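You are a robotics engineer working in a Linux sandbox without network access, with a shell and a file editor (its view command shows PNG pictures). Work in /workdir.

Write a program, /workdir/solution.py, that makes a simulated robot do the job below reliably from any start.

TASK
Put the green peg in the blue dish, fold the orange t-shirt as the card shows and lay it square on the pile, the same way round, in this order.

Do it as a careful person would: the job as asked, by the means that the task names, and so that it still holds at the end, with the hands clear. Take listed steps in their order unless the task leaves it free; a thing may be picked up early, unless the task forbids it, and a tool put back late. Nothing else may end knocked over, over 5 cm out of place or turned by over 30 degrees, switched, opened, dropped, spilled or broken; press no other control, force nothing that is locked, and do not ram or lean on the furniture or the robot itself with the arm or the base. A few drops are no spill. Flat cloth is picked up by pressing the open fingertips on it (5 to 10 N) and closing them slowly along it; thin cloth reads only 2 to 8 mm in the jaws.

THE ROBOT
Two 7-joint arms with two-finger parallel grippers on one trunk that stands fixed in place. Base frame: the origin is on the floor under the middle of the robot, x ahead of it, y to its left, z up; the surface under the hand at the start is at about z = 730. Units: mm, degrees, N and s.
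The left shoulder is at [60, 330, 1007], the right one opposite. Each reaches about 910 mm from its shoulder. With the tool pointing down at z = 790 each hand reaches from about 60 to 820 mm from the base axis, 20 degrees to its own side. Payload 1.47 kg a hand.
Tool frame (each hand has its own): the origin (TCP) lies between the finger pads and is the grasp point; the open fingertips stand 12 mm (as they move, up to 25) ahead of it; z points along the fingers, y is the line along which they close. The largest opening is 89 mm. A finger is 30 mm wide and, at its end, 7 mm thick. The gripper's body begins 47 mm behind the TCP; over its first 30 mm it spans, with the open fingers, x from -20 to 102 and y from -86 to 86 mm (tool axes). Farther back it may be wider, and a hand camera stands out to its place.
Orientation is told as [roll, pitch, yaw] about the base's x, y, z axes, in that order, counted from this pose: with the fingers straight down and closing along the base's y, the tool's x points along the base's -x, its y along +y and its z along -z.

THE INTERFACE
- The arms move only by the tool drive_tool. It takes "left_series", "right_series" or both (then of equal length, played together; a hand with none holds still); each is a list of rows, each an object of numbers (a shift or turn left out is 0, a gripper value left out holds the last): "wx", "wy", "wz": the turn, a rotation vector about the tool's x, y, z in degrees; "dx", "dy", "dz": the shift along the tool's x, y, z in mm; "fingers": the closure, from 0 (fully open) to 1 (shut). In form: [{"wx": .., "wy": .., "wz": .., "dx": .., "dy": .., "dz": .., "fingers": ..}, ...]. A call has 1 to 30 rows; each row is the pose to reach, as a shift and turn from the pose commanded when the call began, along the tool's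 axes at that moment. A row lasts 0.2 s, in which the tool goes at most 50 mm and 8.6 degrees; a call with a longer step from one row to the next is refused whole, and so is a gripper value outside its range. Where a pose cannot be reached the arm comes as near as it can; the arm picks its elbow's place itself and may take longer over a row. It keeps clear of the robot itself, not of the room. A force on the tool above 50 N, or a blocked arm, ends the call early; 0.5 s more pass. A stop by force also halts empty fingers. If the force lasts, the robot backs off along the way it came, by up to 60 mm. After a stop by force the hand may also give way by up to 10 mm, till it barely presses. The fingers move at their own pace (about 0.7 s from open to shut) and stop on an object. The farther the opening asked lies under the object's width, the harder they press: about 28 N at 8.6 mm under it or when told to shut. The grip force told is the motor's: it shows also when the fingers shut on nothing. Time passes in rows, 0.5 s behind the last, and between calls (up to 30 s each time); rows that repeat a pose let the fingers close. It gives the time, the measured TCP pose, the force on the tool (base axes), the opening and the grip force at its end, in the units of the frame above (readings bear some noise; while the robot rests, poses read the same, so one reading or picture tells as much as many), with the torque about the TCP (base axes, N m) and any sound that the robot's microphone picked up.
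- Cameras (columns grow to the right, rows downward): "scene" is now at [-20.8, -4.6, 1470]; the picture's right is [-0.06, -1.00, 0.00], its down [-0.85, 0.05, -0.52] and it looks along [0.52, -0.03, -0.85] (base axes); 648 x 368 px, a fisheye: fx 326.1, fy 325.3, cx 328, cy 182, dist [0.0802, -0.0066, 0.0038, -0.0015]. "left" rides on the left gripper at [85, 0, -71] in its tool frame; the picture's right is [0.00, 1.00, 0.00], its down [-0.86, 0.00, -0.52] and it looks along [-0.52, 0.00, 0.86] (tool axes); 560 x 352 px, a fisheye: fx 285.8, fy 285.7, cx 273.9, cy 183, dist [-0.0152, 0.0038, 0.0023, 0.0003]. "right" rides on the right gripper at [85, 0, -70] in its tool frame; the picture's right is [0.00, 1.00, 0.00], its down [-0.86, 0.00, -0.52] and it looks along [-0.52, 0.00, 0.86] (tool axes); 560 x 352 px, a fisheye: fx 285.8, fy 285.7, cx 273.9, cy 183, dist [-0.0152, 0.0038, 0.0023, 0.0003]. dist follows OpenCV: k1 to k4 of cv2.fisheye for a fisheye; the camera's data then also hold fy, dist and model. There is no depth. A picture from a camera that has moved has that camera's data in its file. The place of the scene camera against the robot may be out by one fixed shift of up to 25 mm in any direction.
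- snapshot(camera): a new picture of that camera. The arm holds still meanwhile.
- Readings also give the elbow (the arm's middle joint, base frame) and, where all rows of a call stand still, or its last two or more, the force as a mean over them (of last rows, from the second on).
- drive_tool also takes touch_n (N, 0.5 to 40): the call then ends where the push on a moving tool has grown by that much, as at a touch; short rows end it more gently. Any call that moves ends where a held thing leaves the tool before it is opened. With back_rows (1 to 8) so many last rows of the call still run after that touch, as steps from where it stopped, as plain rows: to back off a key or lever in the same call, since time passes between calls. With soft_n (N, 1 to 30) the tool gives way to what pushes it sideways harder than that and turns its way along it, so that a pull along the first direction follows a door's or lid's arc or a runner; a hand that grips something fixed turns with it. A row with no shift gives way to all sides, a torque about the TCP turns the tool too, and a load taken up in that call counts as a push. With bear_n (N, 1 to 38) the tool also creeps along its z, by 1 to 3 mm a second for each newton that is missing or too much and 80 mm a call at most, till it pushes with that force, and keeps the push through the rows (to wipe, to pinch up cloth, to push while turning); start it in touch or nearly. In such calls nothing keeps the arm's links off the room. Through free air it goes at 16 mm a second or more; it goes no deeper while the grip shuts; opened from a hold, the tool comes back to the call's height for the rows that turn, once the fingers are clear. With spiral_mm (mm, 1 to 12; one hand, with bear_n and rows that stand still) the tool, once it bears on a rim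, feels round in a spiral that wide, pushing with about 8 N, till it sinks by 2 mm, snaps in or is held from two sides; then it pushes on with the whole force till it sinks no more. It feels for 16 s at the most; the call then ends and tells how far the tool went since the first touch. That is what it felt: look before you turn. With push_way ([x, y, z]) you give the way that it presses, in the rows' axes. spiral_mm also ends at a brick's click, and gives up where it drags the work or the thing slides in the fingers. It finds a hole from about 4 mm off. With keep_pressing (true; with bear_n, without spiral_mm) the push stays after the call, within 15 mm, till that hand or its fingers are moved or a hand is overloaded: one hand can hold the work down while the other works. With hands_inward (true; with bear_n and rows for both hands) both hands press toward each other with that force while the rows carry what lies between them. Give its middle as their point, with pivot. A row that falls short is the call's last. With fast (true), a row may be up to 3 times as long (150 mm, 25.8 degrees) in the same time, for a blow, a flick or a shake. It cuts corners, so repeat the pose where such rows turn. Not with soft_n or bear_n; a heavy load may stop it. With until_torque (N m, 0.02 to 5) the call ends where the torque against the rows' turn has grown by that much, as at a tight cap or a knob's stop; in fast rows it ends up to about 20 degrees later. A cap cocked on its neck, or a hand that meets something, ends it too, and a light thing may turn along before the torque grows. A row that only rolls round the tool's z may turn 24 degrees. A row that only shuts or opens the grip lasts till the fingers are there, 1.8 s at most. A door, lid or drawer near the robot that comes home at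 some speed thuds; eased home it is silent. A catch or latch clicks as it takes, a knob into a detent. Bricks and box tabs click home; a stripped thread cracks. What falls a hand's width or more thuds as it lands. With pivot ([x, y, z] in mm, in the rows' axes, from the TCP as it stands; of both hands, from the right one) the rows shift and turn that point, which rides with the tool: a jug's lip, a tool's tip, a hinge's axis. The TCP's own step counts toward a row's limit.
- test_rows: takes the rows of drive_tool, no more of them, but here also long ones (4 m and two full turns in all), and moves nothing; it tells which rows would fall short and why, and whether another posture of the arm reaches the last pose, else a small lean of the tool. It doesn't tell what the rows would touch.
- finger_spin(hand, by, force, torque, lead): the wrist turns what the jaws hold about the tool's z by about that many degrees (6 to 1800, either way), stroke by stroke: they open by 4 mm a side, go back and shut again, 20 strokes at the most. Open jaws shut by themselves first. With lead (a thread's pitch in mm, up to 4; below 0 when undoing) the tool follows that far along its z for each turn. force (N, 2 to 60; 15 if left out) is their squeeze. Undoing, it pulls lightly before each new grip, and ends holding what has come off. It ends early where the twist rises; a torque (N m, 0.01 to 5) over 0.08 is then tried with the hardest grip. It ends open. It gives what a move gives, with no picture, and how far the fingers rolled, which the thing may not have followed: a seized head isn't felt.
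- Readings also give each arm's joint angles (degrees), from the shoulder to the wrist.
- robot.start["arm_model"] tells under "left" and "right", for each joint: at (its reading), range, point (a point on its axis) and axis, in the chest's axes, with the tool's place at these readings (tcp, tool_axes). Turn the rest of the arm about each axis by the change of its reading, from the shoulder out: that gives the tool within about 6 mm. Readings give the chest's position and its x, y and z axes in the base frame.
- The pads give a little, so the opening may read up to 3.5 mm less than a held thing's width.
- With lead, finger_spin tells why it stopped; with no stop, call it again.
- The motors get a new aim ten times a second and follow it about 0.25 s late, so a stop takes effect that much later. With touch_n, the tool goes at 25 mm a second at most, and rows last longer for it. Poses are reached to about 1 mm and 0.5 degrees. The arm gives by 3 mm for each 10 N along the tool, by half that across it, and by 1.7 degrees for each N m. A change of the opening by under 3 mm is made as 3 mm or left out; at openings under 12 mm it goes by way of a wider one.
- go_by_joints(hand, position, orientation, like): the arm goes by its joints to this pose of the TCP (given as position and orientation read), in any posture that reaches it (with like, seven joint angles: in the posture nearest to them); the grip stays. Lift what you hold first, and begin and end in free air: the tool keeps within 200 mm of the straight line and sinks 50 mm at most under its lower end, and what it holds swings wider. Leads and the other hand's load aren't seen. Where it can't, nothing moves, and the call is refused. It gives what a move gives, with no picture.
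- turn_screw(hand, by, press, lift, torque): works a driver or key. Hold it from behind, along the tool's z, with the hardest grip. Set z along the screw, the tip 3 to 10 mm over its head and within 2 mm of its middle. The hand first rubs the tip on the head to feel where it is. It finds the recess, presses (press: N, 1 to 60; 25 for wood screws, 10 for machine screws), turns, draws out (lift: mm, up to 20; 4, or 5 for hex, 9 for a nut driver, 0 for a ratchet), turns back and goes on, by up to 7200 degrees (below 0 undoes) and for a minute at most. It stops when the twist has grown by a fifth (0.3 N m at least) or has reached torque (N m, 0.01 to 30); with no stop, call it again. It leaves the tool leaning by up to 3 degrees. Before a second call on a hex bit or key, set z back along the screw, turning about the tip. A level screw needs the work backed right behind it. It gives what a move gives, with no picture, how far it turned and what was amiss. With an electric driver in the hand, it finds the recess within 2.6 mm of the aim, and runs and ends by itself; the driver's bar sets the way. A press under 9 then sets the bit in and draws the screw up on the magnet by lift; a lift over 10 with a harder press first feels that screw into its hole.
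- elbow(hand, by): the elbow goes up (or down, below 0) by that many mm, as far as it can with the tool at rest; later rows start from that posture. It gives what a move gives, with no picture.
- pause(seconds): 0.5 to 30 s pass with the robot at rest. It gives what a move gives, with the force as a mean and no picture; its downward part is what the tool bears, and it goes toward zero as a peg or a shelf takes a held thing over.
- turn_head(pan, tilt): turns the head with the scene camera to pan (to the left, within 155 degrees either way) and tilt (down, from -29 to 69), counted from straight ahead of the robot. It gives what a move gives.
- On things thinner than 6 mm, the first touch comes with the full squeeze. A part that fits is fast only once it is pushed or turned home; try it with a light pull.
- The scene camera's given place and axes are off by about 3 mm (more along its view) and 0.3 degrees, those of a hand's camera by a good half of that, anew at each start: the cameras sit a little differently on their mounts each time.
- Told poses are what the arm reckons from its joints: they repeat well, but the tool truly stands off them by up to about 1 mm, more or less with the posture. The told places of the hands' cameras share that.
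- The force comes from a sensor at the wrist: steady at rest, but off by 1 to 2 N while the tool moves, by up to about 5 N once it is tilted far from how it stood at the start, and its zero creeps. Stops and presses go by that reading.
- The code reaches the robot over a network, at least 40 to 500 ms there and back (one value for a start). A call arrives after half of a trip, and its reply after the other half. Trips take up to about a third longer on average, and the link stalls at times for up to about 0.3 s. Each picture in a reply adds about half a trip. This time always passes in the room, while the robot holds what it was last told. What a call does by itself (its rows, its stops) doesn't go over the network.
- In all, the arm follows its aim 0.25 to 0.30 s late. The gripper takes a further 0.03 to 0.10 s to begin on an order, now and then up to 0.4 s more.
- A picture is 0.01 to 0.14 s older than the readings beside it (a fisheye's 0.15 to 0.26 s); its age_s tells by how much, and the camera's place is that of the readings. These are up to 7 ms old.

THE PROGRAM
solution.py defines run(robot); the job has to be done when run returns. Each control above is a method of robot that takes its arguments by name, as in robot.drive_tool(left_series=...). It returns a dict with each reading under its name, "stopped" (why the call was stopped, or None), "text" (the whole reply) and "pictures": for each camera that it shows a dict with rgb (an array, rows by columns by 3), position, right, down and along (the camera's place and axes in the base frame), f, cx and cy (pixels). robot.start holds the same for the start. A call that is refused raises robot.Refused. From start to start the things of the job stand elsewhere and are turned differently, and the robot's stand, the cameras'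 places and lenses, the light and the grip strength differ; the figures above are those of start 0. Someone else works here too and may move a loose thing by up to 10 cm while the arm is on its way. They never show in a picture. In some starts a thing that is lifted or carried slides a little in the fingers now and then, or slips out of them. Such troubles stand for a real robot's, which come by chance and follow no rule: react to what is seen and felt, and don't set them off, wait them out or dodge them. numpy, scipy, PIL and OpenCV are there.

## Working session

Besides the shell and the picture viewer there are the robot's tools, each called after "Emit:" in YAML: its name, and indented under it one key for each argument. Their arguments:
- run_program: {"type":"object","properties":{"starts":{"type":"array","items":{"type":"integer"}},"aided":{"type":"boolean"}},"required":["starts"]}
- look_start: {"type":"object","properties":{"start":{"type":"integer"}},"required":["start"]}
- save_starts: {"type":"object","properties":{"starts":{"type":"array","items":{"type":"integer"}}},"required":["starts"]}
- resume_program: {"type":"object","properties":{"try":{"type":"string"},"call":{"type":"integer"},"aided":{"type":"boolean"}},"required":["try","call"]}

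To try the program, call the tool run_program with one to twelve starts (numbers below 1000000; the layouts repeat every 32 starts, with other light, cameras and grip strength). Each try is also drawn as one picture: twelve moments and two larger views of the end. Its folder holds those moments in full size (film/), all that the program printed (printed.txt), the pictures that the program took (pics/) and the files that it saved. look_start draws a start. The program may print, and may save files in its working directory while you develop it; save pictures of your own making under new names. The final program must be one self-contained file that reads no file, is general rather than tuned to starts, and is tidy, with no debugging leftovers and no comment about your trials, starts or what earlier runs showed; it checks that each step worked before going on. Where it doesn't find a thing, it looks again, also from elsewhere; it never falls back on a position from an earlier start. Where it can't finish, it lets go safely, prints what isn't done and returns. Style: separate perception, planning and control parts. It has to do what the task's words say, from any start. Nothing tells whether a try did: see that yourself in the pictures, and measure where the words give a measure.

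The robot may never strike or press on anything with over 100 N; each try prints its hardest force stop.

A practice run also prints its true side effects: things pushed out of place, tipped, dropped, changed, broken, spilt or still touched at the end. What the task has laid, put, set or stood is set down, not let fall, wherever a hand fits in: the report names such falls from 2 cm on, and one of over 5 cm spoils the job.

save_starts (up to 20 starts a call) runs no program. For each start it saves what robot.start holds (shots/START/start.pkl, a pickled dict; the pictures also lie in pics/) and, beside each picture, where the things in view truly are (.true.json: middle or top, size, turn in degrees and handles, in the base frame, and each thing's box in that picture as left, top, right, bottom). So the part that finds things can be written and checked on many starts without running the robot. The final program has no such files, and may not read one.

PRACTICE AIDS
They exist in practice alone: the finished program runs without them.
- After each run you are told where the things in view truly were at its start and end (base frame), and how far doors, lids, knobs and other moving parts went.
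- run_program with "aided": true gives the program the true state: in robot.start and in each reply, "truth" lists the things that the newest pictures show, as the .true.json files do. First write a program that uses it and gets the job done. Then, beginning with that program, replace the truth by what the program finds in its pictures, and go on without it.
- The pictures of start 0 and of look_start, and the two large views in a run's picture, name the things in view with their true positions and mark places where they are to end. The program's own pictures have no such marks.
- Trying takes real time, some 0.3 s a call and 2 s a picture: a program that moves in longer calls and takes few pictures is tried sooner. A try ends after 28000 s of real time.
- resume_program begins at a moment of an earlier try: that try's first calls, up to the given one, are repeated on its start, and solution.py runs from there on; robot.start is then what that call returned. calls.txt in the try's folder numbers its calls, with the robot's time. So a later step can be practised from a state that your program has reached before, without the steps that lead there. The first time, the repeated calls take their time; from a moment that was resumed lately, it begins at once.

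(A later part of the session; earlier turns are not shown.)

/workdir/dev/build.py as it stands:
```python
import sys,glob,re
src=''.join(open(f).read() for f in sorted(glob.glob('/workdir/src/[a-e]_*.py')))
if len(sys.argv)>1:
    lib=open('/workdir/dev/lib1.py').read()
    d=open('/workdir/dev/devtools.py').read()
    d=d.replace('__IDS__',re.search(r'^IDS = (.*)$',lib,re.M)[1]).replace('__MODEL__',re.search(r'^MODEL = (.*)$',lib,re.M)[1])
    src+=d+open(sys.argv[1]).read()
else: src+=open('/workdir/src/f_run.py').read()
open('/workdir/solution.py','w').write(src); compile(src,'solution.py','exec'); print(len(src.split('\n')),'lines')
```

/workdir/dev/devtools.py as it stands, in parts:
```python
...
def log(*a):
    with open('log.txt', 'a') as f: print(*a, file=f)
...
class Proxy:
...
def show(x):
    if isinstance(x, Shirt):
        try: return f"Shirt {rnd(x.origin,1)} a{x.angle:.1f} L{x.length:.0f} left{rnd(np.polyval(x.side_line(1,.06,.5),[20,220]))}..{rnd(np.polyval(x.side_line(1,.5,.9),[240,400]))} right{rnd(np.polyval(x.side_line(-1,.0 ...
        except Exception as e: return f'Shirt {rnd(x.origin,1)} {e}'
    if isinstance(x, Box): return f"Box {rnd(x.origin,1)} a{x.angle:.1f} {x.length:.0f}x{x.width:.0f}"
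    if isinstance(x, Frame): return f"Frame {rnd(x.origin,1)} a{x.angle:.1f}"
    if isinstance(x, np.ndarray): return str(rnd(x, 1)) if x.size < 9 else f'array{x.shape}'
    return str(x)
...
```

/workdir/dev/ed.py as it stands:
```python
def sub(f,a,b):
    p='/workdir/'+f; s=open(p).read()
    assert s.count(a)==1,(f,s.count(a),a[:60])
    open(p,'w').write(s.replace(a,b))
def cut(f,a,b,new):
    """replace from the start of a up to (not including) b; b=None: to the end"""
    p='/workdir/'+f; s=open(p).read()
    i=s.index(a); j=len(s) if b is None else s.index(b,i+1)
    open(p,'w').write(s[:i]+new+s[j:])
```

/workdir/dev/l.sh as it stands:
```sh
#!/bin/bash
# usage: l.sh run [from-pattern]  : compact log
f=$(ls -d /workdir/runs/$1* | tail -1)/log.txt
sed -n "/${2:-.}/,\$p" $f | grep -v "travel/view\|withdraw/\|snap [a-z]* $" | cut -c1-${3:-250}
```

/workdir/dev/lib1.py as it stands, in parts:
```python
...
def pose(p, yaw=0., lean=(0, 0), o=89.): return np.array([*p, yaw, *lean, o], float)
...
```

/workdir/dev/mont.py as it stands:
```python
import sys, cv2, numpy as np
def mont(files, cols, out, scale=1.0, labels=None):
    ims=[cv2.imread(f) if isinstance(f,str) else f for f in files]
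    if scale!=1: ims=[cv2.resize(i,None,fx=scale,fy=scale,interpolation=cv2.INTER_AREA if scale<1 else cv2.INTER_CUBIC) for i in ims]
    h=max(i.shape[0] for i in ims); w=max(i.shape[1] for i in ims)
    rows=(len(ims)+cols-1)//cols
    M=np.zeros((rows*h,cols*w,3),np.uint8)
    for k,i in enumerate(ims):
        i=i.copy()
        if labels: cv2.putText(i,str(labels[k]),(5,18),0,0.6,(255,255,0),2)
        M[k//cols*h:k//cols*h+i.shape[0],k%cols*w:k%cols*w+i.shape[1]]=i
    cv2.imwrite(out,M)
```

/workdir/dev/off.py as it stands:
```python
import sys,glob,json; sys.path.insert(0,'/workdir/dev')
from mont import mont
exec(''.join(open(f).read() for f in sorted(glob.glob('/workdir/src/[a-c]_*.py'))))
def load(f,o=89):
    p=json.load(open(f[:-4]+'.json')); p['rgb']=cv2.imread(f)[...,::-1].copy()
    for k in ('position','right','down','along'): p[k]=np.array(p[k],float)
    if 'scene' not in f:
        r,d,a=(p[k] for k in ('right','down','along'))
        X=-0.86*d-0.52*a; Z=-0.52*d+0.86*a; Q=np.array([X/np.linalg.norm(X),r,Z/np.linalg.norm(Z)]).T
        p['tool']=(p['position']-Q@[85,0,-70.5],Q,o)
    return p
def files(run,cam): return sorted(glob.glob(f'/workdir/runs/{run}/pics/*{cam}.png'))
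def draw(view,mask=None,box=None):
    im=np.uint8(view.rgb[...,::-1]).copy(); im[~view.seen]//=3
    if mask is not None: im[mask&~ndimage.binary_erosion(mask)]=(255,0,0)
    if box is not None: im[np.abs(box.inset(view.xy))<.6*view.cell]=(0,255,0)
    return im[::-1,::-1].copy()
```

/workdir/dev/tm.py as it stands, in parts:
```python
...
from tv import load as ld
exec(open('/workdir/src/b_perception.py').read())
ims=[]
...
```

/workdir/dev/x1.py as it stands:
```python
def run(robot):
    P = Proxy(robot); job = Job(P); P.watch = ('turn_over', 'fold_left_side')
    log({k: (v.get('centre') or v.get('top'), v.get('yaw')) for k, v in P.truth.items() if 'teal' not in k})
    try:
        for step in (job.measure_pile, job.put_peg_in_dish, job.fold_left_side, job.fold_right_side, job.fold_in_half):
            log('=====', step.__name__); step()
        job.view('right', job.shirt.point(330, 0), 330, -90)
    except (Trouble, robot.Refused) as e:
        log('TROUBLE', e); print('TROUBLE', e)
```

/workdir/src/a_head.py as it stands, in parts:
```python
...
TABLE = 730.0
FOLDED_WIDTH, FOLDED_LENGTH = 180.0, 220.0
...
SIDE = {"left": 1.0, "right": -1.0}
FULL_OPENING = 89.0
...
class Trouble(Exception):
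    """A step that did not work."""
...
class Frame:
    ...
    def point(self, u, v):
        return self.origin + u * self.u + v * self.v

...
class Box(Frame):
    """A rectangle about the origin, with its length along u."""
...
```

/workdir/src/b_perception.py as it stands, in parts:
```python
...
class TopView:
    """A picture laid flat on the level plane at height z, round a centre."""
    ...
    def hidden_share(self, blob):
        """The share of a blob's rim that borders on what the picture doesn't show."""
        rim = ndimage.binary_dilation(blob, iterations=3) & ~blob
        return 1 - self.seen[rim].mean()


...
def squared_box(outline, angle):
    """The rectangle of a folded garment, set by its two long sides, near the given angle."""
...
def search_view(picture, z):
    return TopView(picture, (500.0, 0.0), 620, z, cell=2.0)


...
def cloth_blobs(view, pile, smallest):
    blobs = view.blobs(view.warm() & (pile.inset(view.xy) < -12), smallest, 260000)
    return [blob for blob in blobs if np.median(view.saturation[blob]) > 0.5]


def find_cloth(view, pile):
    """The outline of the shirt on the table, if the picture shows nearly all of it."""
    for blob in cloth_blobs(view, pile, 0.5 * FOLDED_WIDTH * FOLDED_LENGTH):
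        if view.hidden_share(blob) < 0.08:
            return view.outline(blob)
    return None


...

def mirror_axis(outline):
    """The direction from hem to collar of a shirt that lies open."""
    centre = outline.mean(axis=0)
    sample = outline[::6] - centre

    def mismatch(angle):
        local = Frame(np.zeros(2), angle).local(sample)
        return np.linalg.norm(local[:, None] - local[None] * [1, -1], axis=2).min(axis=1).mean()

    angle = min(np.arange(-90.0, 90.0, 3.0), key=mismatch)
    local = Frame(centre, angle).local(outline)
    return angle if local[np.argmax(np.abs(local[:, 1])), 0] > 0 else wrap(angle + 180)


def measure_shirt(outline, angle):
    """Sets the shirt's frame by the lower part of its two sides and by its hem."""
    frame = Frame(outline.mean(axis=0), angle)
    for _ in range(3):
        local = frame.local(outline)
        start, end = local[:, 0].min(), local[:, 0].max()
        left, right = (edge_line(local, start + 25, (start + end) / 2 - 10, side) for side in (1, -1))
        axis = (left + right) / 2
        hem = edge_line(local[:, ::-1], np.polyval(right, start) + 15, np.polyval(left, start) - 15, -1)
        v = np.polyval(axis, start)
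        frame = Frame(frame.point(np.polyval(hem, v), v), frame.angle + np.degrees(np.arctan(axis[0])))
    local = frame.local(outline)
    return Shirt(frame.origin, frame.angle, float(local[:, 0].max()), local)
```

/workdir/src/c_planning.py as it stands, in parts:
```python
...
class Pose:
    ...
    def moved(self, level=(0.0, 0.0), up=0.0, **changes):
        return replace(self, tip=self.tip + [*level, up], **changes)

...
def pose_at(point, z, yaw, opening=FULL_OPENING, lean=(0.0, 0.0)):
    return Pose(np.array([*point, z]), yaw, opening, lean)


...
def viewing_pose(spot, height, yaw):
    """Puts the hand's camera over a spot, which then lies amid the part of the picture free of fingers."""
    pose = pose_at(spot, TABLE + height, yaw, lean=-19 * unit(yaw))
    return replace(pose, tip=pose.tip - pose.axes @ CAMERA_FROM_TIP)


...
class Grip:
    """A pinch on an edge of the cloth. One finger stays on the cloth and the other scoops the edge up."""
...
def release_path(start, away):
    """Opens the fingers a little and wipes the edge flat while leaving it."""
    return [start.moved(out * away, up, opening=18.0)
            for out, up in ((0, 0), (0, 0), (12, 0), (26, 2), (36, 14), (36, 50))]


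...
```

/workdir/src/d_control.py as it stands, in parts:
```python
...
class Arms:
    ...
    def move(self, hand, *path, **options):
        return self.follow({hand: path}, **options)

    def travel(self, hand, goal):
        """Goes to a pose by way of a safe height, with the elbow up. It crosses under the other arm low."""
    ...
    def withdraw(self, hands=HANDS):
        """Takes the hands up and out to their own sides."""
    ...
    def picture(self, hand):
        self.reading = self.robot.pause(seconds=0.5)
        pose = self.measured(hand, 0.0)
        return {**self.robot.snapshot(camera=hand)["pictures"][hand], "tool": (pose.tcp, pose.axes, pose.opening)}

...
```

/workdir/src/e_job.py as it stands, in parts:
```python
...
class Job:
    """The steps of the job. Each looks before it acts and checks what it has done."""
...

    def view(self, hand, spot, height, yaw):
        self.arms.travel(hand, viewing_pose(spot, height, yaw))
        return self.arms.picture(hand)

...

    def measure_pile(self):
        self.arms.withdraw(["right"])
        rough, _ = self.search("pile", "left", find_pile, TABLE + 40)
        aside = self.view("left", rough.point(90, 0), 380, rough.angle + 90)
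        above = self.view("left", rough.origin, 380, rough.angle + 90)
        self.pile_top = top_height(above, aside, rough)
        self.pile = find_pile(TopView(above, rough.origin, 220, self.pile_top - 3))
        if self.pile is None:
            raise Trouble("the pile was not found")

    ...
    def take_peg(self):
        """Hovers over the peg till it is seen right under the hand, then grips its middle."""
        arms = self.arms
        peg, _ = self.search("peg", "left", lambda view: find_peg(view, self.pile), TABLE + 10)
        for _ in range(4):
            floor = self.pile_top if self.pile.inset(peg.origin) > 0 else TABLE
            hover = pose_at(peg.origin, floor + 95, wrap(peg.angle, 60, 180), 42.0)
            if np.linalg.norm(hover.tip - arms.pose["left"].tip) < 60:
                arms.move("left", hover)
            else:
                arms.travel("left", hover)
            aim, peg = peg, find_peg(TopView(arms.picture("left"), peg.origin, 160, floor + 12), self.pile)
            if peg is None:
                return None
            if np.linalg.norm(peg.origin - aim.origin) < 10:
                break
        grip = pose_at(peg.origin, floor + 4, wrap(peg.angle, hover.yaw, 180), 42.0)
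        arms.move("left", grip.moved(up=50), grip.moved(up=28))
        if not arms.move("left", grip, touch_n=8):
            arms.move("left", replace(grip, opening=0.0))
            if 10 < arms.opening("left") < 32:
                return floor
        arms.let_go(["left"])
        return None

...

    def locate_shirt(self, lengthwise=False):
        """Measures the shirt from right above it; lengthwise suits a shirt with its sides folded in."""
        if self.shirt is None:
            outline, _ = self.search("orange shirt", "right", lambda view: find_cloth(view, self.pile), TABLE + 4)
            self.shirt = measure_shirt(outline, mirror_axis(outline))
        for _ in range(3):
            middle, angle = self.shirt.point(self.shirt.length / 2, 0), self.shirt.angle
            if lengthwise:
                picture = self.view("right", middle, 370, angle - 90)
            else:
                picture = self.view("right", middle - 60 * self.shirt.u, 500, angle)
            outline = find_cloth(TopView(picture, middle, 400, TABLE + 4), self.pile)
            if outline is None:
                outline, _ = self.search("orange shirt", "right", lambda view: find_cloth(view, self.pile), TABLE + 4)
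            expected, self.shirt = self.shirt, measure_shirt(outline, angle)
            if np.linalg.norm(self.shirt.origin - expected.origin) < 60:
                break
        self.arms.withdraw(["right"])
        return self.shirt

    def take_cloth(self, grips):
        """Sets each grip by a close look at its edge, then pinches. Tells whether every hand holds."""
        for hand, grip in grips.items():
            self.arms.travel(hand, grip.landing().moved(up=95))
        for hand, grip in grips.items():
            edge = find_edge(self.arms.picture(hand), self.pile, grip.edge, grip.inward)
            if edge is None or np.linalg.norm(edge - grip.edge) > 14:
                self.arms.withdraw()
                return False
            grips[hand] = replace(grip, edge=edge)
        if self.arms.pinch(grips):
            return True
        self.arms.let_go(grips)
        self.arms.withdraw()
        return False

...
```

View /workdir/dev/m1.png

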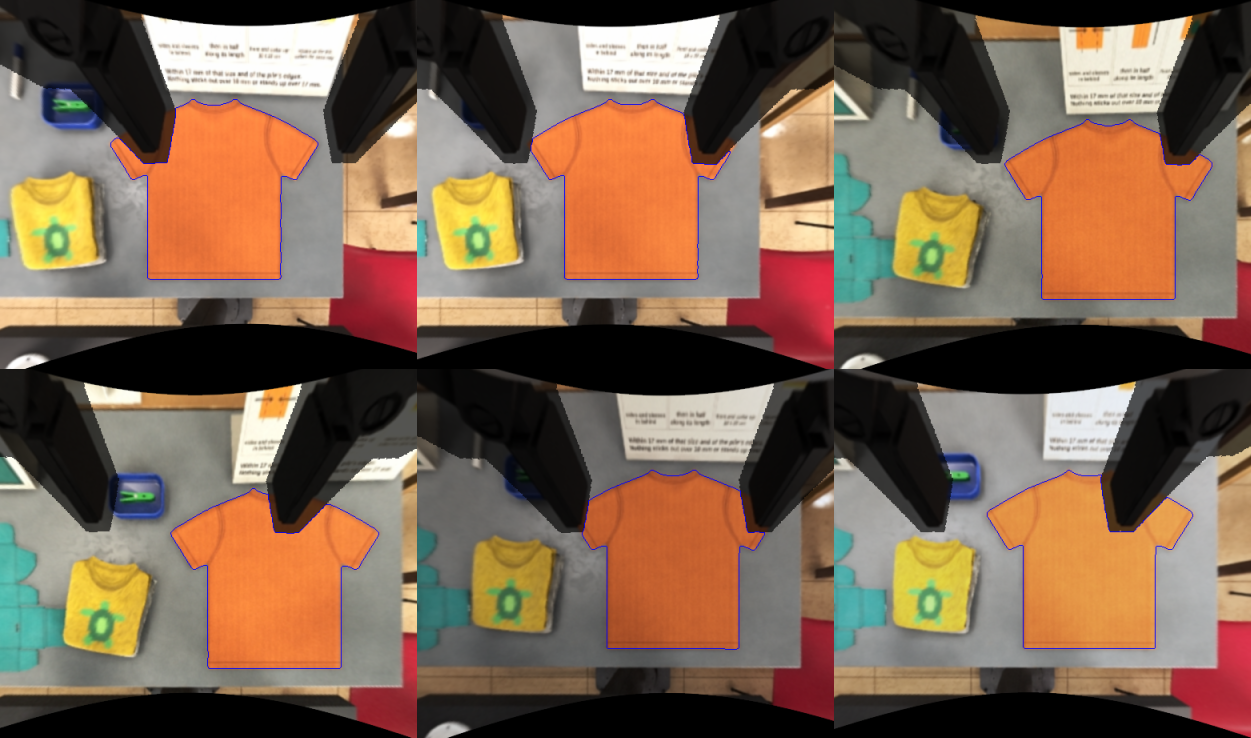

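```bash
cd /workdir && python3 - <<'EOF'
import sys; sys.path.insert(0,'dev')
from ed import *
cut('src/b_perception.py','def mirror_axis','def measure_shirt','')
sub('src/b_perception.py','''    """The outline of the shirt on the table, if the picture shows nearly all of it."""
    for blob in cloth_blobs(view, pile, 0.5 * FOLDED_WIDTH * FOLDED_LENGTH):
        if view.hidden_share(blob) < 0.08:
            return view.outline(blob)
    return None
''','''    """What the picture shows of the outline of the shirt on the table, if that is most of it."""
    for blob in cloth_blobs(view, pile, 0.5 * FOLDED_WIDTH * FOLDED_LENGTH):
        if view.hidden_share(blob) < 0.35:
            return view.xy[blob & ~ndimage.binary_erosion(blob) & ndimage.binary_erosion(view.seen, iterations=3)]
    return None


def find_shirt(view, pile, angle):
    """The shirt, open or with its sides folded in, if its hem and both its sides are in view."""
    outline = find_cloth(view, pile)
    try:
        shirt = None if outline is None else measure_shirt(outline, angle)
    except Trouble:
        return None
    return shirt if shirt is not None and shirt.length > 1.5 * FOLDED_LENGTH else None
''')
cut('src/e_job.py','    def locate_shirt','    def take_cloth','''    def locate_shirt(self, lengthwise=False):
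        """Measures the shirt from right above it; lengthwise suits a shirt with its sides folded in."""
        for _ in range(3):
            if self.shirt is None:
                self.shirt = self.search("orange shirt", "right", lambda view: find_shirt(view, self.pile, 0.0),
                                         TABLE + 4, opening=14.0)
            known, middle = self.shirt, self.shirt.point(FOLDED_LENGTH, 0)
            if lengthwise:
                picture = self.view("right", middle, 370, known.angle - 90)
            else:
                picture = self.view("right", known.point(165, 0), 490, known.angle, opening=14.0)
            self.shirt = find_shirt(TopView(picture, middle, 400, TABLE + 4), self.pile, known.angle)
            if self.shirt is not None and np.linalg.norm(self.shirt.origin - known.origin) < 60:
                self.arms.withdraw(["right"])
                return self.shirt
        raise Trouble("the orange shirt could not be measured")

''')
cut('src/e_job.py','    def view(self','    def measure_pile','''    def view(self, hand, spot, height, yaw, opening=FULL_OPENING):
        self.arms.travel(hand, replace(viewing_pose(spot, height, yaw), opening=opening))
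        return self.arms.picture(hand)

    def search(self, name, hand, find, z, first=(), opening=FULL_OPENING):
        """Looks from one place after another till the thing is found."""
        for spot in [*first, *(np.array(self.SEARCH_SPOTS) * [1, SIDE[hand]])]:
            found = find(search_view(self.view(hand, spot, 500, 0.0, opening), z))
            if found is not None:
                return found
        raise Trouble(f"the {name} was not found")

''')
s=open('src/e_job.py').read().replace('rough, _ = self.search','rough = self.search').replace('peg, _ = self.search','peg = self.search'); open('src/e_job.py','w').write(s)
sub('src/d_control.py','''        self.reading = self.robot.pause(seconds=0.5)''','''        self.reading = self.robot.pause(seconds=0.6)''')
EOF
python3 dev/build.py dev/x1.py
python3 - <<'EOF'
exec(open('/workdir/dev/off.py').read())
for run,pile in (('008_start2',Box(np.array([450,251.]),8,223,180)),('008_start7',Box(np.array([412,143.]),-11,223,180)),('008_start0',Box(np.array([465,165.]),-5,223,180))):
    for f in files(run,'right')[1:3]:
        s=find_shirt(search_view(load(f),734),pile,0.); print(s and (s.origin.round(),round(s.angle,1),s.length))
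EOF
```

```text
839 lines
(array([ 302., -115.]), np.float64(-0.1), 450.07553100215597)
(array([ 302., -115.]), np.float64(-0.0), 450.04131294950054)
(array([ 252., -265.]), np.float64(0.0), 450.0193406871505)
(array([ 252., -265.]), np.float64(0.0), 450.04568367467283)
(array([ 302., -219.]), np.float64(-0.0), 446.0648463657706)
(array([ 302., -217.]), np.float64(0.0), 446.0)
```

Emit:
run_program:
  starts: [2,7,0]
  aided: true

```text
start 2: the program ran to its end; ended at 259 s after 128 calls; force stops 0; side effects: none; picture: runs/009_start2/film.png
truly, at the start (base frame, mm): green peg middle [474.0, 86.0, 738.0], turned -27.0 degrees; kid dish top [727.0, 225.0, 735.0], turned -90.0 degrees; orange t-shirt middle [536.0, -115.0, 732.0], its own corners (two of the hem, then the upper outer ends) [[304.0, -282.0, 732.0], [305.0, 51.0, 732.0], [651.0, 137.0, 733.0], [651.0, -368.0, 733.0]], the middle of its top edge [739.0, -115.0, 732.0], 100% lying open; folded t-shirt middle [450.0, 251.0, 761.0], turned -82.0 degrees; folded t-shirt middle [452.0, 248.0, 740.0], turned -85.0 degrees; teal mailer right inner wall middle [406.0, 427.0, 731.0], turned to -0.0 degrees (shut 90.0, open 0.0); teal mailer right wall top middle [406.0, 459.0, 731.0], turned to -0.0 degrees (shut 90.0, open 0.0); folding card middle [854.0, -200.0, 845.0], turned -92.0 degrees; teal mailer right outer wall middle [406.0, 492.0, 731.0], turned to -0.0 degrees (shut 90.0, open 0.0); blue dish middle [727.0, 225.0, 744.0], turned -90.0 degrees; teal mailer right back ear middle [486.0, 502.0, 731.0], turned to 0.0 degrees (shut 90.0, open 0.0); teal mailer right front ear middle [327.0, 503.0, 731.0], turned to -0.0 degrees (shut 90.0, open 0.0)
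truly, at the end (base frame, mm): green peg middle [729.0, 225.0, 743.0], turned 90.0 degrees; kid dish top [727.0, 225.0, 735.0], turned -90.0 degrees; orange t-shirt middle [629.0, -123.0, 743.0], its own corners (two of the hem, then the upper outer ends) [[744.0, -145.0, 733.0], [750.0, -89.0, 736.0], [643.0, -194.0, 743.0], [646.0, -62.0, 745.0]], the middle of its top edge [735.0, -113.0, 732.0], 24% lying open; folding card middle [854.0, -200.0, 845.0], turned -92.0 degrees; folded t-shirt middle [450.0, 251.0, 761.0], turned -82.0 degrees; teal mailer right inner wall middle [406.0, 427.0, 731.0], turned to -0.0 degrees (shut 90.0, open 0.0); teal mailer right wall top middle [406.0, 459.0, 731.0], turned to -0.0 degrees (shut 90.0, open 0.0); teal mailer right outer wall middle [406.0, 492.0, 731.0], turned to -0.0 degrees (shut 90.0, open 0.0); folded t-shirt middle [452.0, 248.0, 740.0], turned -85.0 degrees; teal mailer right back ear middle [486.0, 502.0, 731.0], turned to 0.0 degrees (shut 90.0, open 0.0); teal mailer right front ear middle [327.0, 503.0, 731.0], turned to -0.0 degrees (shut 90.0, open 0.0); teal mailer right lid wing middle [567.0, 511.0, 731.0], turned to 0.0 degrees (shut 90.0, open 0.0); teal mailer middle [406.0, 605.0, 731.0], turned -90.0 degrees; teal mailer back wall middle [487.0, 605.0, 731.0], turned to -0.0 degrees (shut 90.0, open 0.0); teal mailer front wall middle [325.0, 605.0, 731.0], turned to 0.0 degrees (shut 90.0, open 0.0); teal mailer lid middle [567.0, 605.0, 731.0], turned to -0.0 degrees (shut 90.0, open 0.0)
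truly, parts that move: teal mailer right inner wall turns from 90 (shut) to 0 (open) degrees: -0 at the start, -0 to -0 on the way, -0 at the end; teal mailer right wall top turns from 90 (shut) to 0 (open) degrees: -0 at the start, -0 to -0 on the way, -0 at the end; teal mailer right outer wall turns from 90 (shut) to 0 (open) degrees: -0 at the start, -0 to -0 on the way, -0 at the end; teal mailer right back ear turns from 90 (shut) to 0 (open) degrees: 0 at the start, 0 to 0 on the way, 0 at the end; teal mailer right front ear turns from 90 (shut) to 0 (open) degrees: -0 at the start, -0 to -0 on the way, -0 at the end; teal mailer right lid wing turns from 90 (shut) to 0 (open) degrees: 0 at the start, 0 to 0 on the way, 0 at the end; teal mailer lid turns from 90 (shut) to 0 (open) degrees: -0 at the start, -0 to -0 on the way, -0 at the end; teal mailer back wall turns from 90 (shut) to 0 (open) degrees: -0 at the start, -0 to -0 on the way, -0 at the end

start 7: the program ran to its end; ended at 233 s after 118 calls; force stops 0; side effects: none; picture: runs/009_start7/film.png
truly, at the start (base frame, mm): green peg middle [403.0, -17.0, 738.0], turned 1.0 degrees; kid dish top [677.0, 75.0, 735.0], turned -90.0 degrees; orange t-shirt middle [486.0, -265.0, 732.0], its own corners (two of the hem, then the upper outer ends) [[255.0, -432.0, 732.0], [255.0, -99.0, 732.0], [601.0, -13.0, 733.0], [601.0, -517.0, 733.0]], the middle of its top edge [689.0, -265.0, 732.0], 100% lying open; folded t-shirt middle [412.0, 143.0, 761.0], turned -101.0 degrees; folded t-shirt middle [409.0, 131.0, 740.0], turned -103.0 degrees; folding card middle [808.0, -358.0, 845.0], turned -89.0 degrees; teal mailer right inner wall middle [356.0, 277.0, 731.0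], turned to -0.0 degrees (shut 90.0, open 0.0); teal mailer right wall top middle [356.0, 309.0, 731.0], turned to -0.0 degrees (shut 90.0, open 0.0); blue dish middle [677.0, 75.0, 744.0], turned -90.0 degrees
truly, at the end (base frame, mm): green peg middle [676.0, 75.0, 743.0], turned 90.0 degrees; kid dish top [677.0, 75.0, 735.0], turned -90.0 degrees; orange t-shirt middle [582.0, -187.0, 742.0], its own corners (two of the hem, then the upper outer ends) [[708.0, -205.0, 732.0], [710.0, -152.0, 738.0], [580.0, -262.0, 741.0], [599.0, -128.0, 743.0]], the middle of its top edge [678.0, -175.0, 732.0], 25% lying open; teal mailer right back ear middle [436.0, 353.0, 731.0], turned to 0.0 degrees (shut 90.0, open 0.0); folding card middle [810.0, -358.0, 845.0], turned -89.0 degrees; teal mailer back wall middle [437.0, 455.0, 731.0], turned to -0.0 degrees (shut 90.0, open 0.0); teal mailer right outer wall middle [356.0, 342.0, 731.0], turned to -0.0 degrees (shut 90.0, open 0.0); teal mailer right lid wing middle [517.0, 362.0, 731.0], turned to 0.0 degrees (shut 90.0, open 0.0); teal mailer right wall top middle [356.0, 309.0, 731.0], turned to -0.0 degrees (shut 90.0, open 0.0); teal mailer middle [356.0, 455.0, 731.0], turned -90.0 degrees; teal mailer lid middle [516.0, 455.0, 731.0], turned to -0.0 degrees (shut 90.0, open 0.0); teal mailer right inner wall middle [356.0, 277.0, 731.0], turned to -0.0 degrees (shut 90.0, open 0.0); teal mailer right front ear middle [276.0, 353.0, 731.0], turned to -0.0 degrees (shut 90.0, open 0.0); teal mailer front wall middle [275.0, 455.0, 731.0], turned to 0.0 degrees (shut 90.0, open 0.0); teal mailer tuck flap middle [592.0, 455.0, 731.0], turned to -0.0 degrees (shut 90.0, open 0.0); teal mailer left back ear middle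 [436.0, 557.0, 731.0], turned to 0.0 degrees (shut 90.0, open 0.0)
truly, parts that move: teal mailer right inner wall turns from 90 (shut) to 0 (open) degrees: -0 at the start, -0 to -0 on the way, -0 at the end; teal mailer right wall top turns from 90 (shut) to 0 (open) degrees: -0 at the start, -0 to -0 on the way, -0 at the end; teal mailer right back ear turns from 90 (shut) to 0 (open) degrees: 0 at the start, 0 to 0 on the way, 0 at the end; teal mailer right lid wing turns from 90 (shut) to 0 (open) degrees: 0 at the start, 0 to 0 on the way, 0 at the end; teal mailer right outer wall turns from 90 (shut) to 0 (open) degrees: -0 at the start, -0 to -0 on the way, -0 at the end; teal mailer lid turns from 90 (shut) to 0 (open) degrees: -0 at the start, -0 to -0 on the way, -0 at the end; teal mailer back wall turns from 90 (shut) to 0 (open) degrees: -0 at the start, -0 to -0 on the way, -0 at the end; teal mailer tuck flap turns from 90 (shut) to 0 (open) degrees: -0 at the start, -0 to -0 on the way, -0 at the end

start 0: the program ran to its end; ended at 230 s after 122 calls; force stops 0; side effects: none; picture: runs/009_start0/film.png
truly, at the start (base frame, mm): green peg middle [325.0, -17.0, 738.0], turned 17.0 degrees; kid dish top [727.0, 125.0, 735.0], turned -90.0 degrees; orange t-shirt middle [536.0, -215.0, 732.0], its own corners (two of the hem, then the upper outer ends) [[304.0, -382.0, 732.0], [305.0, -49.0, 732.0], [651.0, 37.0, 733.0], [651.0, -468.0, 733.0]], the middle of its top edge [739.0, -215.0, 732.0], 100% lying open; folded t-shirt middle [465.0, 165.0, 761.0], turned -95.0 degrees; folded t-shirt middle [463.0, 153.0, 740.0], turned -97.0 degrees; teal mailer right inner wall middle [406.0, 327.0, 731.0], turned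 to -0.0 degrees (shut 90.0, open 0.0); teal mailer right wall top middle [406.0, 359.0, 731.0], turned to -0.0 degrees (shut 90.0, open 0.0); teal mailer right outer wall middle [406.0, 392.0, 731.0], turned to -0.0 degrees (shut 90.0, open 0.0)
truly, at the end (base frame, mm): green peg middle [729.0, 126.0, 743.0], turned 90.0 degrees; kid dish top [727.0, 125.0, 735.0], turned -90.0 degrees; orange t-shirt middle [629.0, -170.0, 742.0], its own corners (two of the hem, then the upper outer ends) [[747.0, -210.0, 735.0], [749.0, -144.0, 732.0], [637.0, -245.0, 743.0], [649.0, -124.0, 744.0]], the middle of its top edge [733.0, -154.0, 732.0], 25% lying open; folding card middle [862.0, -300.0, 845.0], turned -91.0 degrees; teal mailer right outer wall middle [406.0, 392.0, 731.0], turned to -0.0 degrees (shut 90.0, open 0.0); teal mailer right wall top middle [406.0, 359.0, 731.0], turned to -0.0 degrees (shut 90.0, open 0.0); teal mailer right back ear middle [486.0, 402.0, 731.0], turned to 0.0 degrees (shut 90.0, open 0.0); teal mailer right inner wall middle [406.0, 327.0, 731.0], turned to -0.0 degrees (shut 90.0, open 0.0); teal mailer right front ear middle [327.0, 403.0, 731.0], turned to -0.0 degrees (shut 90.0, open 0.0); teal mailer middle [406.0, 505.0, 731.0], turned -90.0 degrees; teal mailer back wall middle [487.0, 505.0, 731.0], turned to -0.0 degrees (shut 90.0, open 0.0); teal mailer right lid wing middle [567.0, 411.0, 731.0], turned to 0.0 degrees (shut 90.0, open 0.0); teal mailer front wall middle [325.0, 505.0, 731.0], turned to 0.0 degrees (shut 90.0, open 0.0); folded t-shirt middle [465.0, 165.0, 761.0], turned -95.0 degrees; teal mailer lid middle [567.0, 505.0, 731.0], turned to -0.0 degrees (shut 90.0, open 0.0); folded t-shirt middle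 [463.0, 153.0, 740.0], turned -97.0 degrees
truly, parts that move: teal mailer right inner wall turns from 90 (shut) to 0 (open) degrees: -0 at the start, -0 to -0 on the way, -0 at the end; teal mailer right wall top turns from 90 (shut) to 0 (open) degrees: -0 at the start, -0 to -0 on the way, -0 at the end; teal mailer right outer wall turns from 90 (shut) to 0 (open) degrees: -0 at the start, -0 to -0 on the way, -0 at the end; teal mailer right lid wing turns from 90 (shut) to 0 (open) degrees: 0 at the start, 0 to 0 on the way, 0 at the end; teal mailer right back ear turns from 90 (shut) to 0 (open) degrees: 0 at the start, 0 to 0 on the way, 0 at the end; teal mailer lid turns from 90 (shut) to 0 (open) degrees: -0 at the start, -0 to -0 on the way, -0 at the end; teal mailer right front ear turns from 90 (shut) to 0 (open) degrees: -0 at the start, -0 to -0 on the way, -0 at the end; teal mailer back wall turns from 90 (shut) to 0 (open) degrees: -0 at the start, -0 to -0 on the way, -0 at the end
```

```bash
cd /workdir; dev/l.sh 009_start7 fold_left 330 | grep -v "travel/"; echo; for s in 0 2; do dev/l.sh 009_start$s fold_left 200 | grep  "snap\|measure\|=====";echo; done; python3 - <<'EOF'
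exec(open('/workdir/dev/off.py').read())
ims=[]
for run in ('009_start2','009_start7','009_start0'):
    F=files(run,'right')
    for f,z,r in ((F[-3],736,250),(F[-1],742,160)):
        p=load(f); c=p['position'][:2]
        ims.append(cv2.resize(draw(TopView(p,c,r,z,cell=r/250)),(500,500)))
mont(ims[::2]+ims[1::2],3,'/workdir/dev/m1.png')
EOF
```

```text
===== fold_left_side
   > measure_shirt Shirt [252.0, -265.0] a-0.0 L450 left[167, 167]..[214, 253] right[-167, -167]..[-216, -225] tips[336, 259][336, -259] sh436 
   > measure_shirt Shirt [251.0, -265.2] a-0.1 L438 left[167, 167]..[209, 250] right[-167, -167]..[-208, -254] tips[338, 259][337, -261] sh0 
   > find_edge [589.0, -7.8] from [589.0, -6.0]
   > find_edge [273.1, -98.0] from [273.1, -98.0]
63 pinch/take_cloth t=105.3 w=130 | L [589.6,-18.8,734.8] ln[0,-2] F[0,0,0] o31.7 g0 J[32,45,1,86,2,47,32] | R [272.4,-108.9,733.5] ln[0,-2] F[0,0,0] o31.7 g0 J[46,-1,0,161,-4,22,-130]
64 pinch/take_cloth t=112.8 w=161 | L [590.4,-35.1,731.6] ln[0,-2] F[0,1,6] o3.2 g6 J[33,47,1,84,1,48,33] | R [273.8,-122.0,731.7] ln[0,-2] F[0,0,6] o2.9 g6 J[45,-2,0,162,-5,21,-131]
65 pinch/take_cloth t=113.8 w=167 | L [588.7,-34.0,742.7] ln[0,-2] F[0,0,0] o3.2 g6 J[33,46,1,84,1,49,33] | R [272.5,-123.7,744.4] ln[0,-2] F[0,0,0] o2.9 g6 J[45,-6,0,163,-4,25,-132]
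66 fold_left_side/_run_code t=116.6 w=178 | L [588.9,48.0,786.8] ln[0,-2] F[0,0,0] o3.2 g5 J[27,34,1,96,2,49,26] | R [273.2,-42.1,760.0] ln[0,-2] F[0,0,0] o2.9 g6 J[49,2,5,150,-3,30,-124]
67 snap scene cent[488,-176,737] top_800 own_[[260,-347,732],[260,-41,765],[599,48,790],[609,-424,732]] lies1.0 neck[689,-169,732]
68 turn_over/fold_left_side t=120.6 w=198 | L [589.3,-230.6,745.2] ln[9,-9] F[0,0,0] o3.2 g6 J[46,69,2,46,-2,53,47] | R [273.1,-140.9,745.1] ln[-13,18] F[0,0,1] o2.9 g6 J[93,-13,-67,164,23,27,-175]
69 snap scene cent[487,-213,735] top_761 own_[[260,-347,732],[261,-143,753],[599,-230,750],[609,-424,732]] lies0.76 neck[689,-169,732]
70 turn_over/fold_left_side t=123.4 w=211 | L [588.6,-267.4,796.0] ln[13,-15] F[0,0,0] o18.0 g0 J[48,65,1,48,-2,48,49] | R [272.7,-177.1,794.8] ln[-14,18] F[0,0,1] o18.0 g0 J[67,-29,-54,165,-3,42,-159]
71 snap scene cent[487,-214,734] top_753 own_[[260,-347,732],[259,-161,742],[588,-257,743],[609,-424,732]] lies0.76 neck[689,-169,732]
===== fold_right_side
   > measure_shirt Shirt [253.0, -219.5] a0.6 L434 left[128, 125]..[125, 118] right[-128, -125]..[-158, -246] tips[99, 128][342, -215] sh-1 
   > find_edge [597.0, -432.4] from [597.0, -431.4]
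   > find_edge [276.3, -346.4] from [276.3, -347.4]
86 pinch/take_cloth t=154.9 w=247 | L [275.9,-335.9,732.9] ln[0,2] F[0,0,0] o31.7 g0 J[69,67,7,47,-7,69,-104] | R [596.0,-421.2,733.5] ln[0,2] F[0,0,0] o32.0 g0 J[-15,32,5,111,-1,38,-11]
87 pinch/take_cloth t=162.3 w=292 | L [276.4,-322.8,731.9] ln[0,2] F[0,0,6] o2.3 g12 J[68,62,7,57,-8,64,-104] | R [598.4,-407.5,731.7] ln[0,2] F[0,-1,6] o2.9 g8 J[-14,32,5,111,-1,37,-9]
88 pinch/take_cloth t=163.5 w=299 | L [276.3,-320.4,742.6] ln[0,2] F[0,0,0] o2.3 g12 J[68,60,7,57,-8,65,-104] | R [595.8,-406.6,743.2] ln[0,2] F[0,0,0] o2.9 g7 J[-14,30,5,111,-1,39,-9]
89 turn_over/fold_right_side t=167.1 w=322 | L [277.8,-216.7,745.9] ln[0,-30] F[0,0,0] o2.3 g12 J[37,34,29,127,6,-3,-127] | R [600.2,-138.0,753.2] ln[0,-20] F[0,0,-1] o2.9 g7 J[22,41,6,91,-25,60,41]
90 snap scene cent[486,-185,738] top_766 own_[[264,-217,746],[259,-165,742],[589,-257,744],[611,-137,757]] lies0.49 neck[688,-171,732]
91 turn_over/fold_right_side t=169.9 w=337 | L [277.3,-180.2,794.7] ln[0,-30] F[0,0,0] o17.6 g0 J[23,23,42,135,8,1,-129] | R [601.1,-102.5,804.0] ln[0,-20] F[0,1,-1] o17.6 g0 J[24,40,7,84,-23,69,40]
92 snap scene cent[486,-185,737] top_753 own_[[264,-204,740],[259,-165,742],[589,-257,744],[607,-127,748]] lies0.49 neck[688,-171,732]
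===== fold_in_half
   > measure_shirt Shirt [251.5, -182.0] a0.2 L453 left[88, 87]..[87, 82] right[-88, -87]..[-87, -88] tips[136, 88][218, -89] sh441 
   > find_edge [253.3, -117.7] from [251.3, -117.7]
   > find_edge [257.7, -246.2] from [251.7, -246.3]
107 pinch/take_cloth t=203.3 w=380 | L [266.6,-118.0,735.2] ln[4,0] F[0,0,1] o36.7 g0 J[50,24,16,124,-20,32,172] | R [273.8,-245.4,737.1] ln[-11,-6] F[1,0,6] o37.6 g1 J[19,-8,4,165,-1,36,114]
108 pinch/take_cloth t=210.9 w=428 | L [284.6,-120.3,734.0] ln[4,-1] F[0,-1,6] o4.9 g28 J[49,26,16,123,-20,31,169] | R [285.0,-246.2,735.3] ln[-10,-5] F[-1,1,6] o3.2 g4 J[18,-7,3,165,-1,33,111]
109 pinch/take_cloth t=211.9 w=436 | L [284.2,-117.6,746.1] ln[4,0] F[0,0,0] o4.3 g28 J[48,24,16,123,-18,33,168] | R [285.5,-246.4,749.4] ln[-10,-5] F[0,1,0] o3.2 g4 J[18,-11,3,165,0,37,111]
110 turn_over/fold_in_half t=216.5 w=466 | L [658.8,-115.6,753.1] ln[6,-5] F[0,-1,0] o4.3 g28 J[33,66,9,48,-10,59,130] | R [657.6,-247.2,755.0] ln[-20,0] F[0,1,0] o3.2 g4 J[8,60,-3,54,5,85,95]
111 snap scene cent[580,-187,743] top_776 own_[[656,-216,776],[658,-154,768],[580,-262,741],[599,-128,742]] lies0.23 neck[678,-175,732]
112 turn_over/fold_in_half t=219.8 w=486 | L [694.2,-115.2,802.6] ln[12,-9] F[0,0,0] o17.6 g0 J[30,63,12,48,-12,55,130] | R [694.0,-247.5,803.9] ln[-14,1] F[0,0,0] o18.0 g0 J[8,60,-3,46,5,88,94]
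113 snap scene cent[582,-187,742] top_767 own_[[708,-205,732],[710,-152,738],[580,-262,741],[599,-128,743]] lies0.25 neck[678,-175,732]

===== fold_left_side
   > measure_shirt Shirt [302.0, -217.0] a0.0 L426 left[165, 165]..[87, -411] right[-165, -165]..[-207, -271] tips[303, 169][334, -259] sh0 
   > measure_shirt Shirt [301.0, -218.9] a-0.0 L435 left[166, 166]..[207, 247] right[-166, -166]..[-208, -252] tips[336, 258][335, -259] sh0 
71 snap scene cent[535,-155,737] top_800 own_[[307,-324,732],[308,-21,762],[650,73,788],[653,-405,732]] lies1.0 neck[736,-151,732]
73 snap scene cent[534,-193,735] top_766 own_[[307,-325,732],[308,-124,749],[651,-219,749],[653,-405,732]] lies0.76 neck[736,-151,732]
75 snap scene cent[534,-194,734] top_754 own_[[307,-325,732],[306,-132,741],[639,-248,743],[653,-405,732]] lies0.76 neck[736,-151,732]
===== fold_right_side
   > measure_shirt Shirt [301.0, -199.8] a-0.4 L446 left[127, 124]..[122, 119] right[-127, -124]..[-167, -202] tips[90, 127][338, -213] sh1 
94 snap scene cent[534,-167,737] top_763 own_[[309,-201,746],[305,-133,741],[638,-243,747],[658,-136,754]] lies0.51 neck[735,-153,732]
96 snap scene cent[534,-167,737] top_754 own_[[310,-197,740],[305,-133,741],[638,-243,747],[651,-125,747]] lies0.51 neck[735,-153,732]
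===== fold_in_half
   > measure_shirt Shirt [299.6, -159.6] a-0.8 L448 left[91, 90]..[88, 86] right[-91, -90]..[-89, -88] tips[108, 91][154, -92] sh436 
115 snap scene cent[627,-169,744] top_786 own_[[694,-203,773],[716,-134,784],[637,-245,743],[650,-124,744]] lies0.24 neck[734,-154,732]
117 snap scene cent[629,-170,742] top_772 own_[[747,-210,735],[749,-144,732],[637,-245,743],[649,-124,744]] lies0.25 neck[733,-154,732]

===== fold_left_side
   > measure_shirt Shirt [736.3, -114.0] an edge of the cloth is not in view 
   > measure_shirt Shirt [302.1, -114.6] a-0.1 L444 left[167, 167]..[213, 246] right[-167, -167]..[216, 240] tips[337, 261][107, -167] sh220 
   > measure_shirt Shirt [301.3, -114.1] a-0.2 L439 left[167, 167]..[209, 250] right[-167, -167]..[-207, -258] tips[338, 260][338, -260] sh0 
79 snap scene cent[535,-151,735] top_772 own_[[303,-279,732],[307,-71,746],[648,-163,755],[650,-366,732]] lies0.78 neck[737,-114,732]
81 snap scene cent[534,-152,734] top_752 own_[[303,-279,732],[307,-89,744],[643,-195,745],[650,-366,732]] lies0.78 neck[737,-114,732]
===== fold_right_side
   > measure_shirt Shirt [301.0, -152.9] a-0.6 L438 left[126, 125]..[151, -251] right[-126, -125]..[-164, -215] tips[131, 127][339, -216] sh0 
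100 snap scene cent[534,-121,737] top_762 own_[[307,-156,747],[307,-90,744],[643,-193,746],[656,-79,753]] lies0.51 neck[736,-115,732]
102 snap scene cent[534,-121,737] top_755 own_[[307,-144,741],[307,-90,744],[643,-193,745],[647,-66,751]] lies0.51 neck[736,-115,732]
===== fold_in_half
   > measure_shirt Shirt [300.0, -114.8] a-0.2 L452 left[89, 87]..[86, 82] right[-89, -87]..[-88, -87] tips[127, 89][215, -89] sh440 
121 snap scene cent[628,-123,744] top_784 own_[[729,-152,771],[705,-83,784],[644,-194,742],[646,-62,744]] lies0.24 neck[735,-114,732]
123 snap scene cent[629,-123,743] top_773 own_[[744,-145,733],[750,-89,736],[643,-194,743],[646,-62,745]] lies0.24 neck[735,-113,732]
```

View /workdir/dev/m1.png

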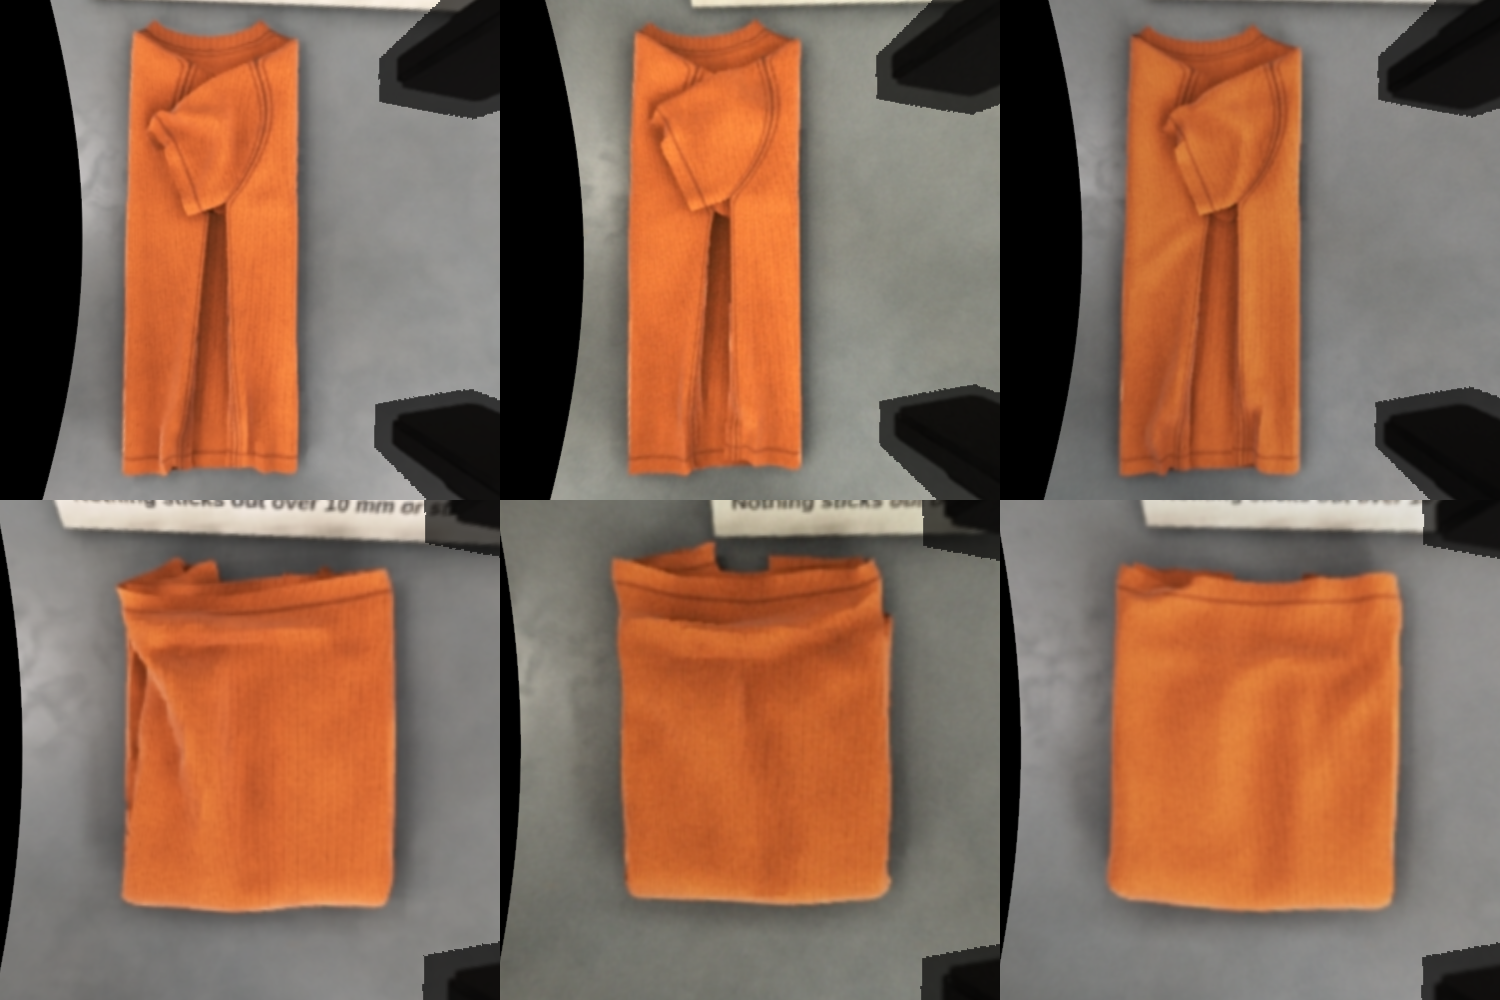

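```bash
cd /workdir && tail -3 runs/009_start0/calls.txt && cat > dev/x2.py <<'EOF'
def run(robot):
    P = Proxy(robot); job = Job(P); arms = job.arms
    job.pile = Box(np.array([465.4, 161.8]), -3.7, 223, 180); job.pile_top = 766.
    def eye(): P.snapshot(camera='left')
    try:
        picture = job.view('right', (630, -165), 330, -90)
        packet = squared_box(find_cloth(TopView(picture, (630, -165), 220, TABLE + 12), job.pile), 0.); log(show(packet))
        arms.travel('left', pose_at((500, 100), 860, 270, lean=(0, -35)))
        grip = Grip(packet.point(-packet.length / 2, 0), packet.angle, packet.angle - 90, opening=47., scoop=8.)
        job.take_cloth({'right': grip}); eye(); P.snapshot(camera='right')
        s = arms.pose['right']; L = 200
        path = [s.moved(0.55 * L * (1 - np.cos(a)) * packet.u, (1005 - s.tip[2]) * np.sin(a) * (0.6 + 0.4 * np.sin(a))) for a in np.radians(np.arange(10, 91, 10))]
        arms.move('right', *path[:4], stride=30); eye()
        arms.move('right', *path[4:], stride=30); eye(); P.snapshot(camera='scene')
        arms.travel('left', pose_at((480, 470), 900, 270, lean=(0, -35)))
        pile = job.pile; top = job.pile_top
        s = arms.pose['right']
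        turned = replace(s, yaw=pile.angle - 270)
        over = pose_at(pile.point(pile.length / 2 + 20, 0), 1005, turned.yaw, 0., 15 * pile.u)
        arms.move('right', turned); eye(); P.snapshot(camera='scene')
        arms.move('right', over, stride=25); eye()
        def at(u, z, lean): return pose_at(pile.point(u, 0), top + z, turned.yaw, 0., lean * pile.u)
        end = -pile.length / 2 + 30
        arms.move('right', at(pile.length / 2 + 20, 185, 15), at(60, 150, 25), stride=15); eye()
        arms.move('right', at(0, 95, 38), stride=15); eye()
        arms.move('right', at(end + 22, 28, 50), at(end, 20, 50), stride=15); eye()
        arms.move('right', *release_path(arms.pose['right'], -pile.u)); eye()
        arms.withdraw(['right'])
        job.view('left', pile.origin, 330, pile.angle + 90)
    except (Trouble, robot.Refused) as e:
        log('TROUBLE', e); print('TROUBLE', e)
EOF
python3 dev/build.py dev/x2.py
```

```text
120 228.2 s drive_tool
121 229.6 s pause
122 229.9 s snapshot
861 lines
```

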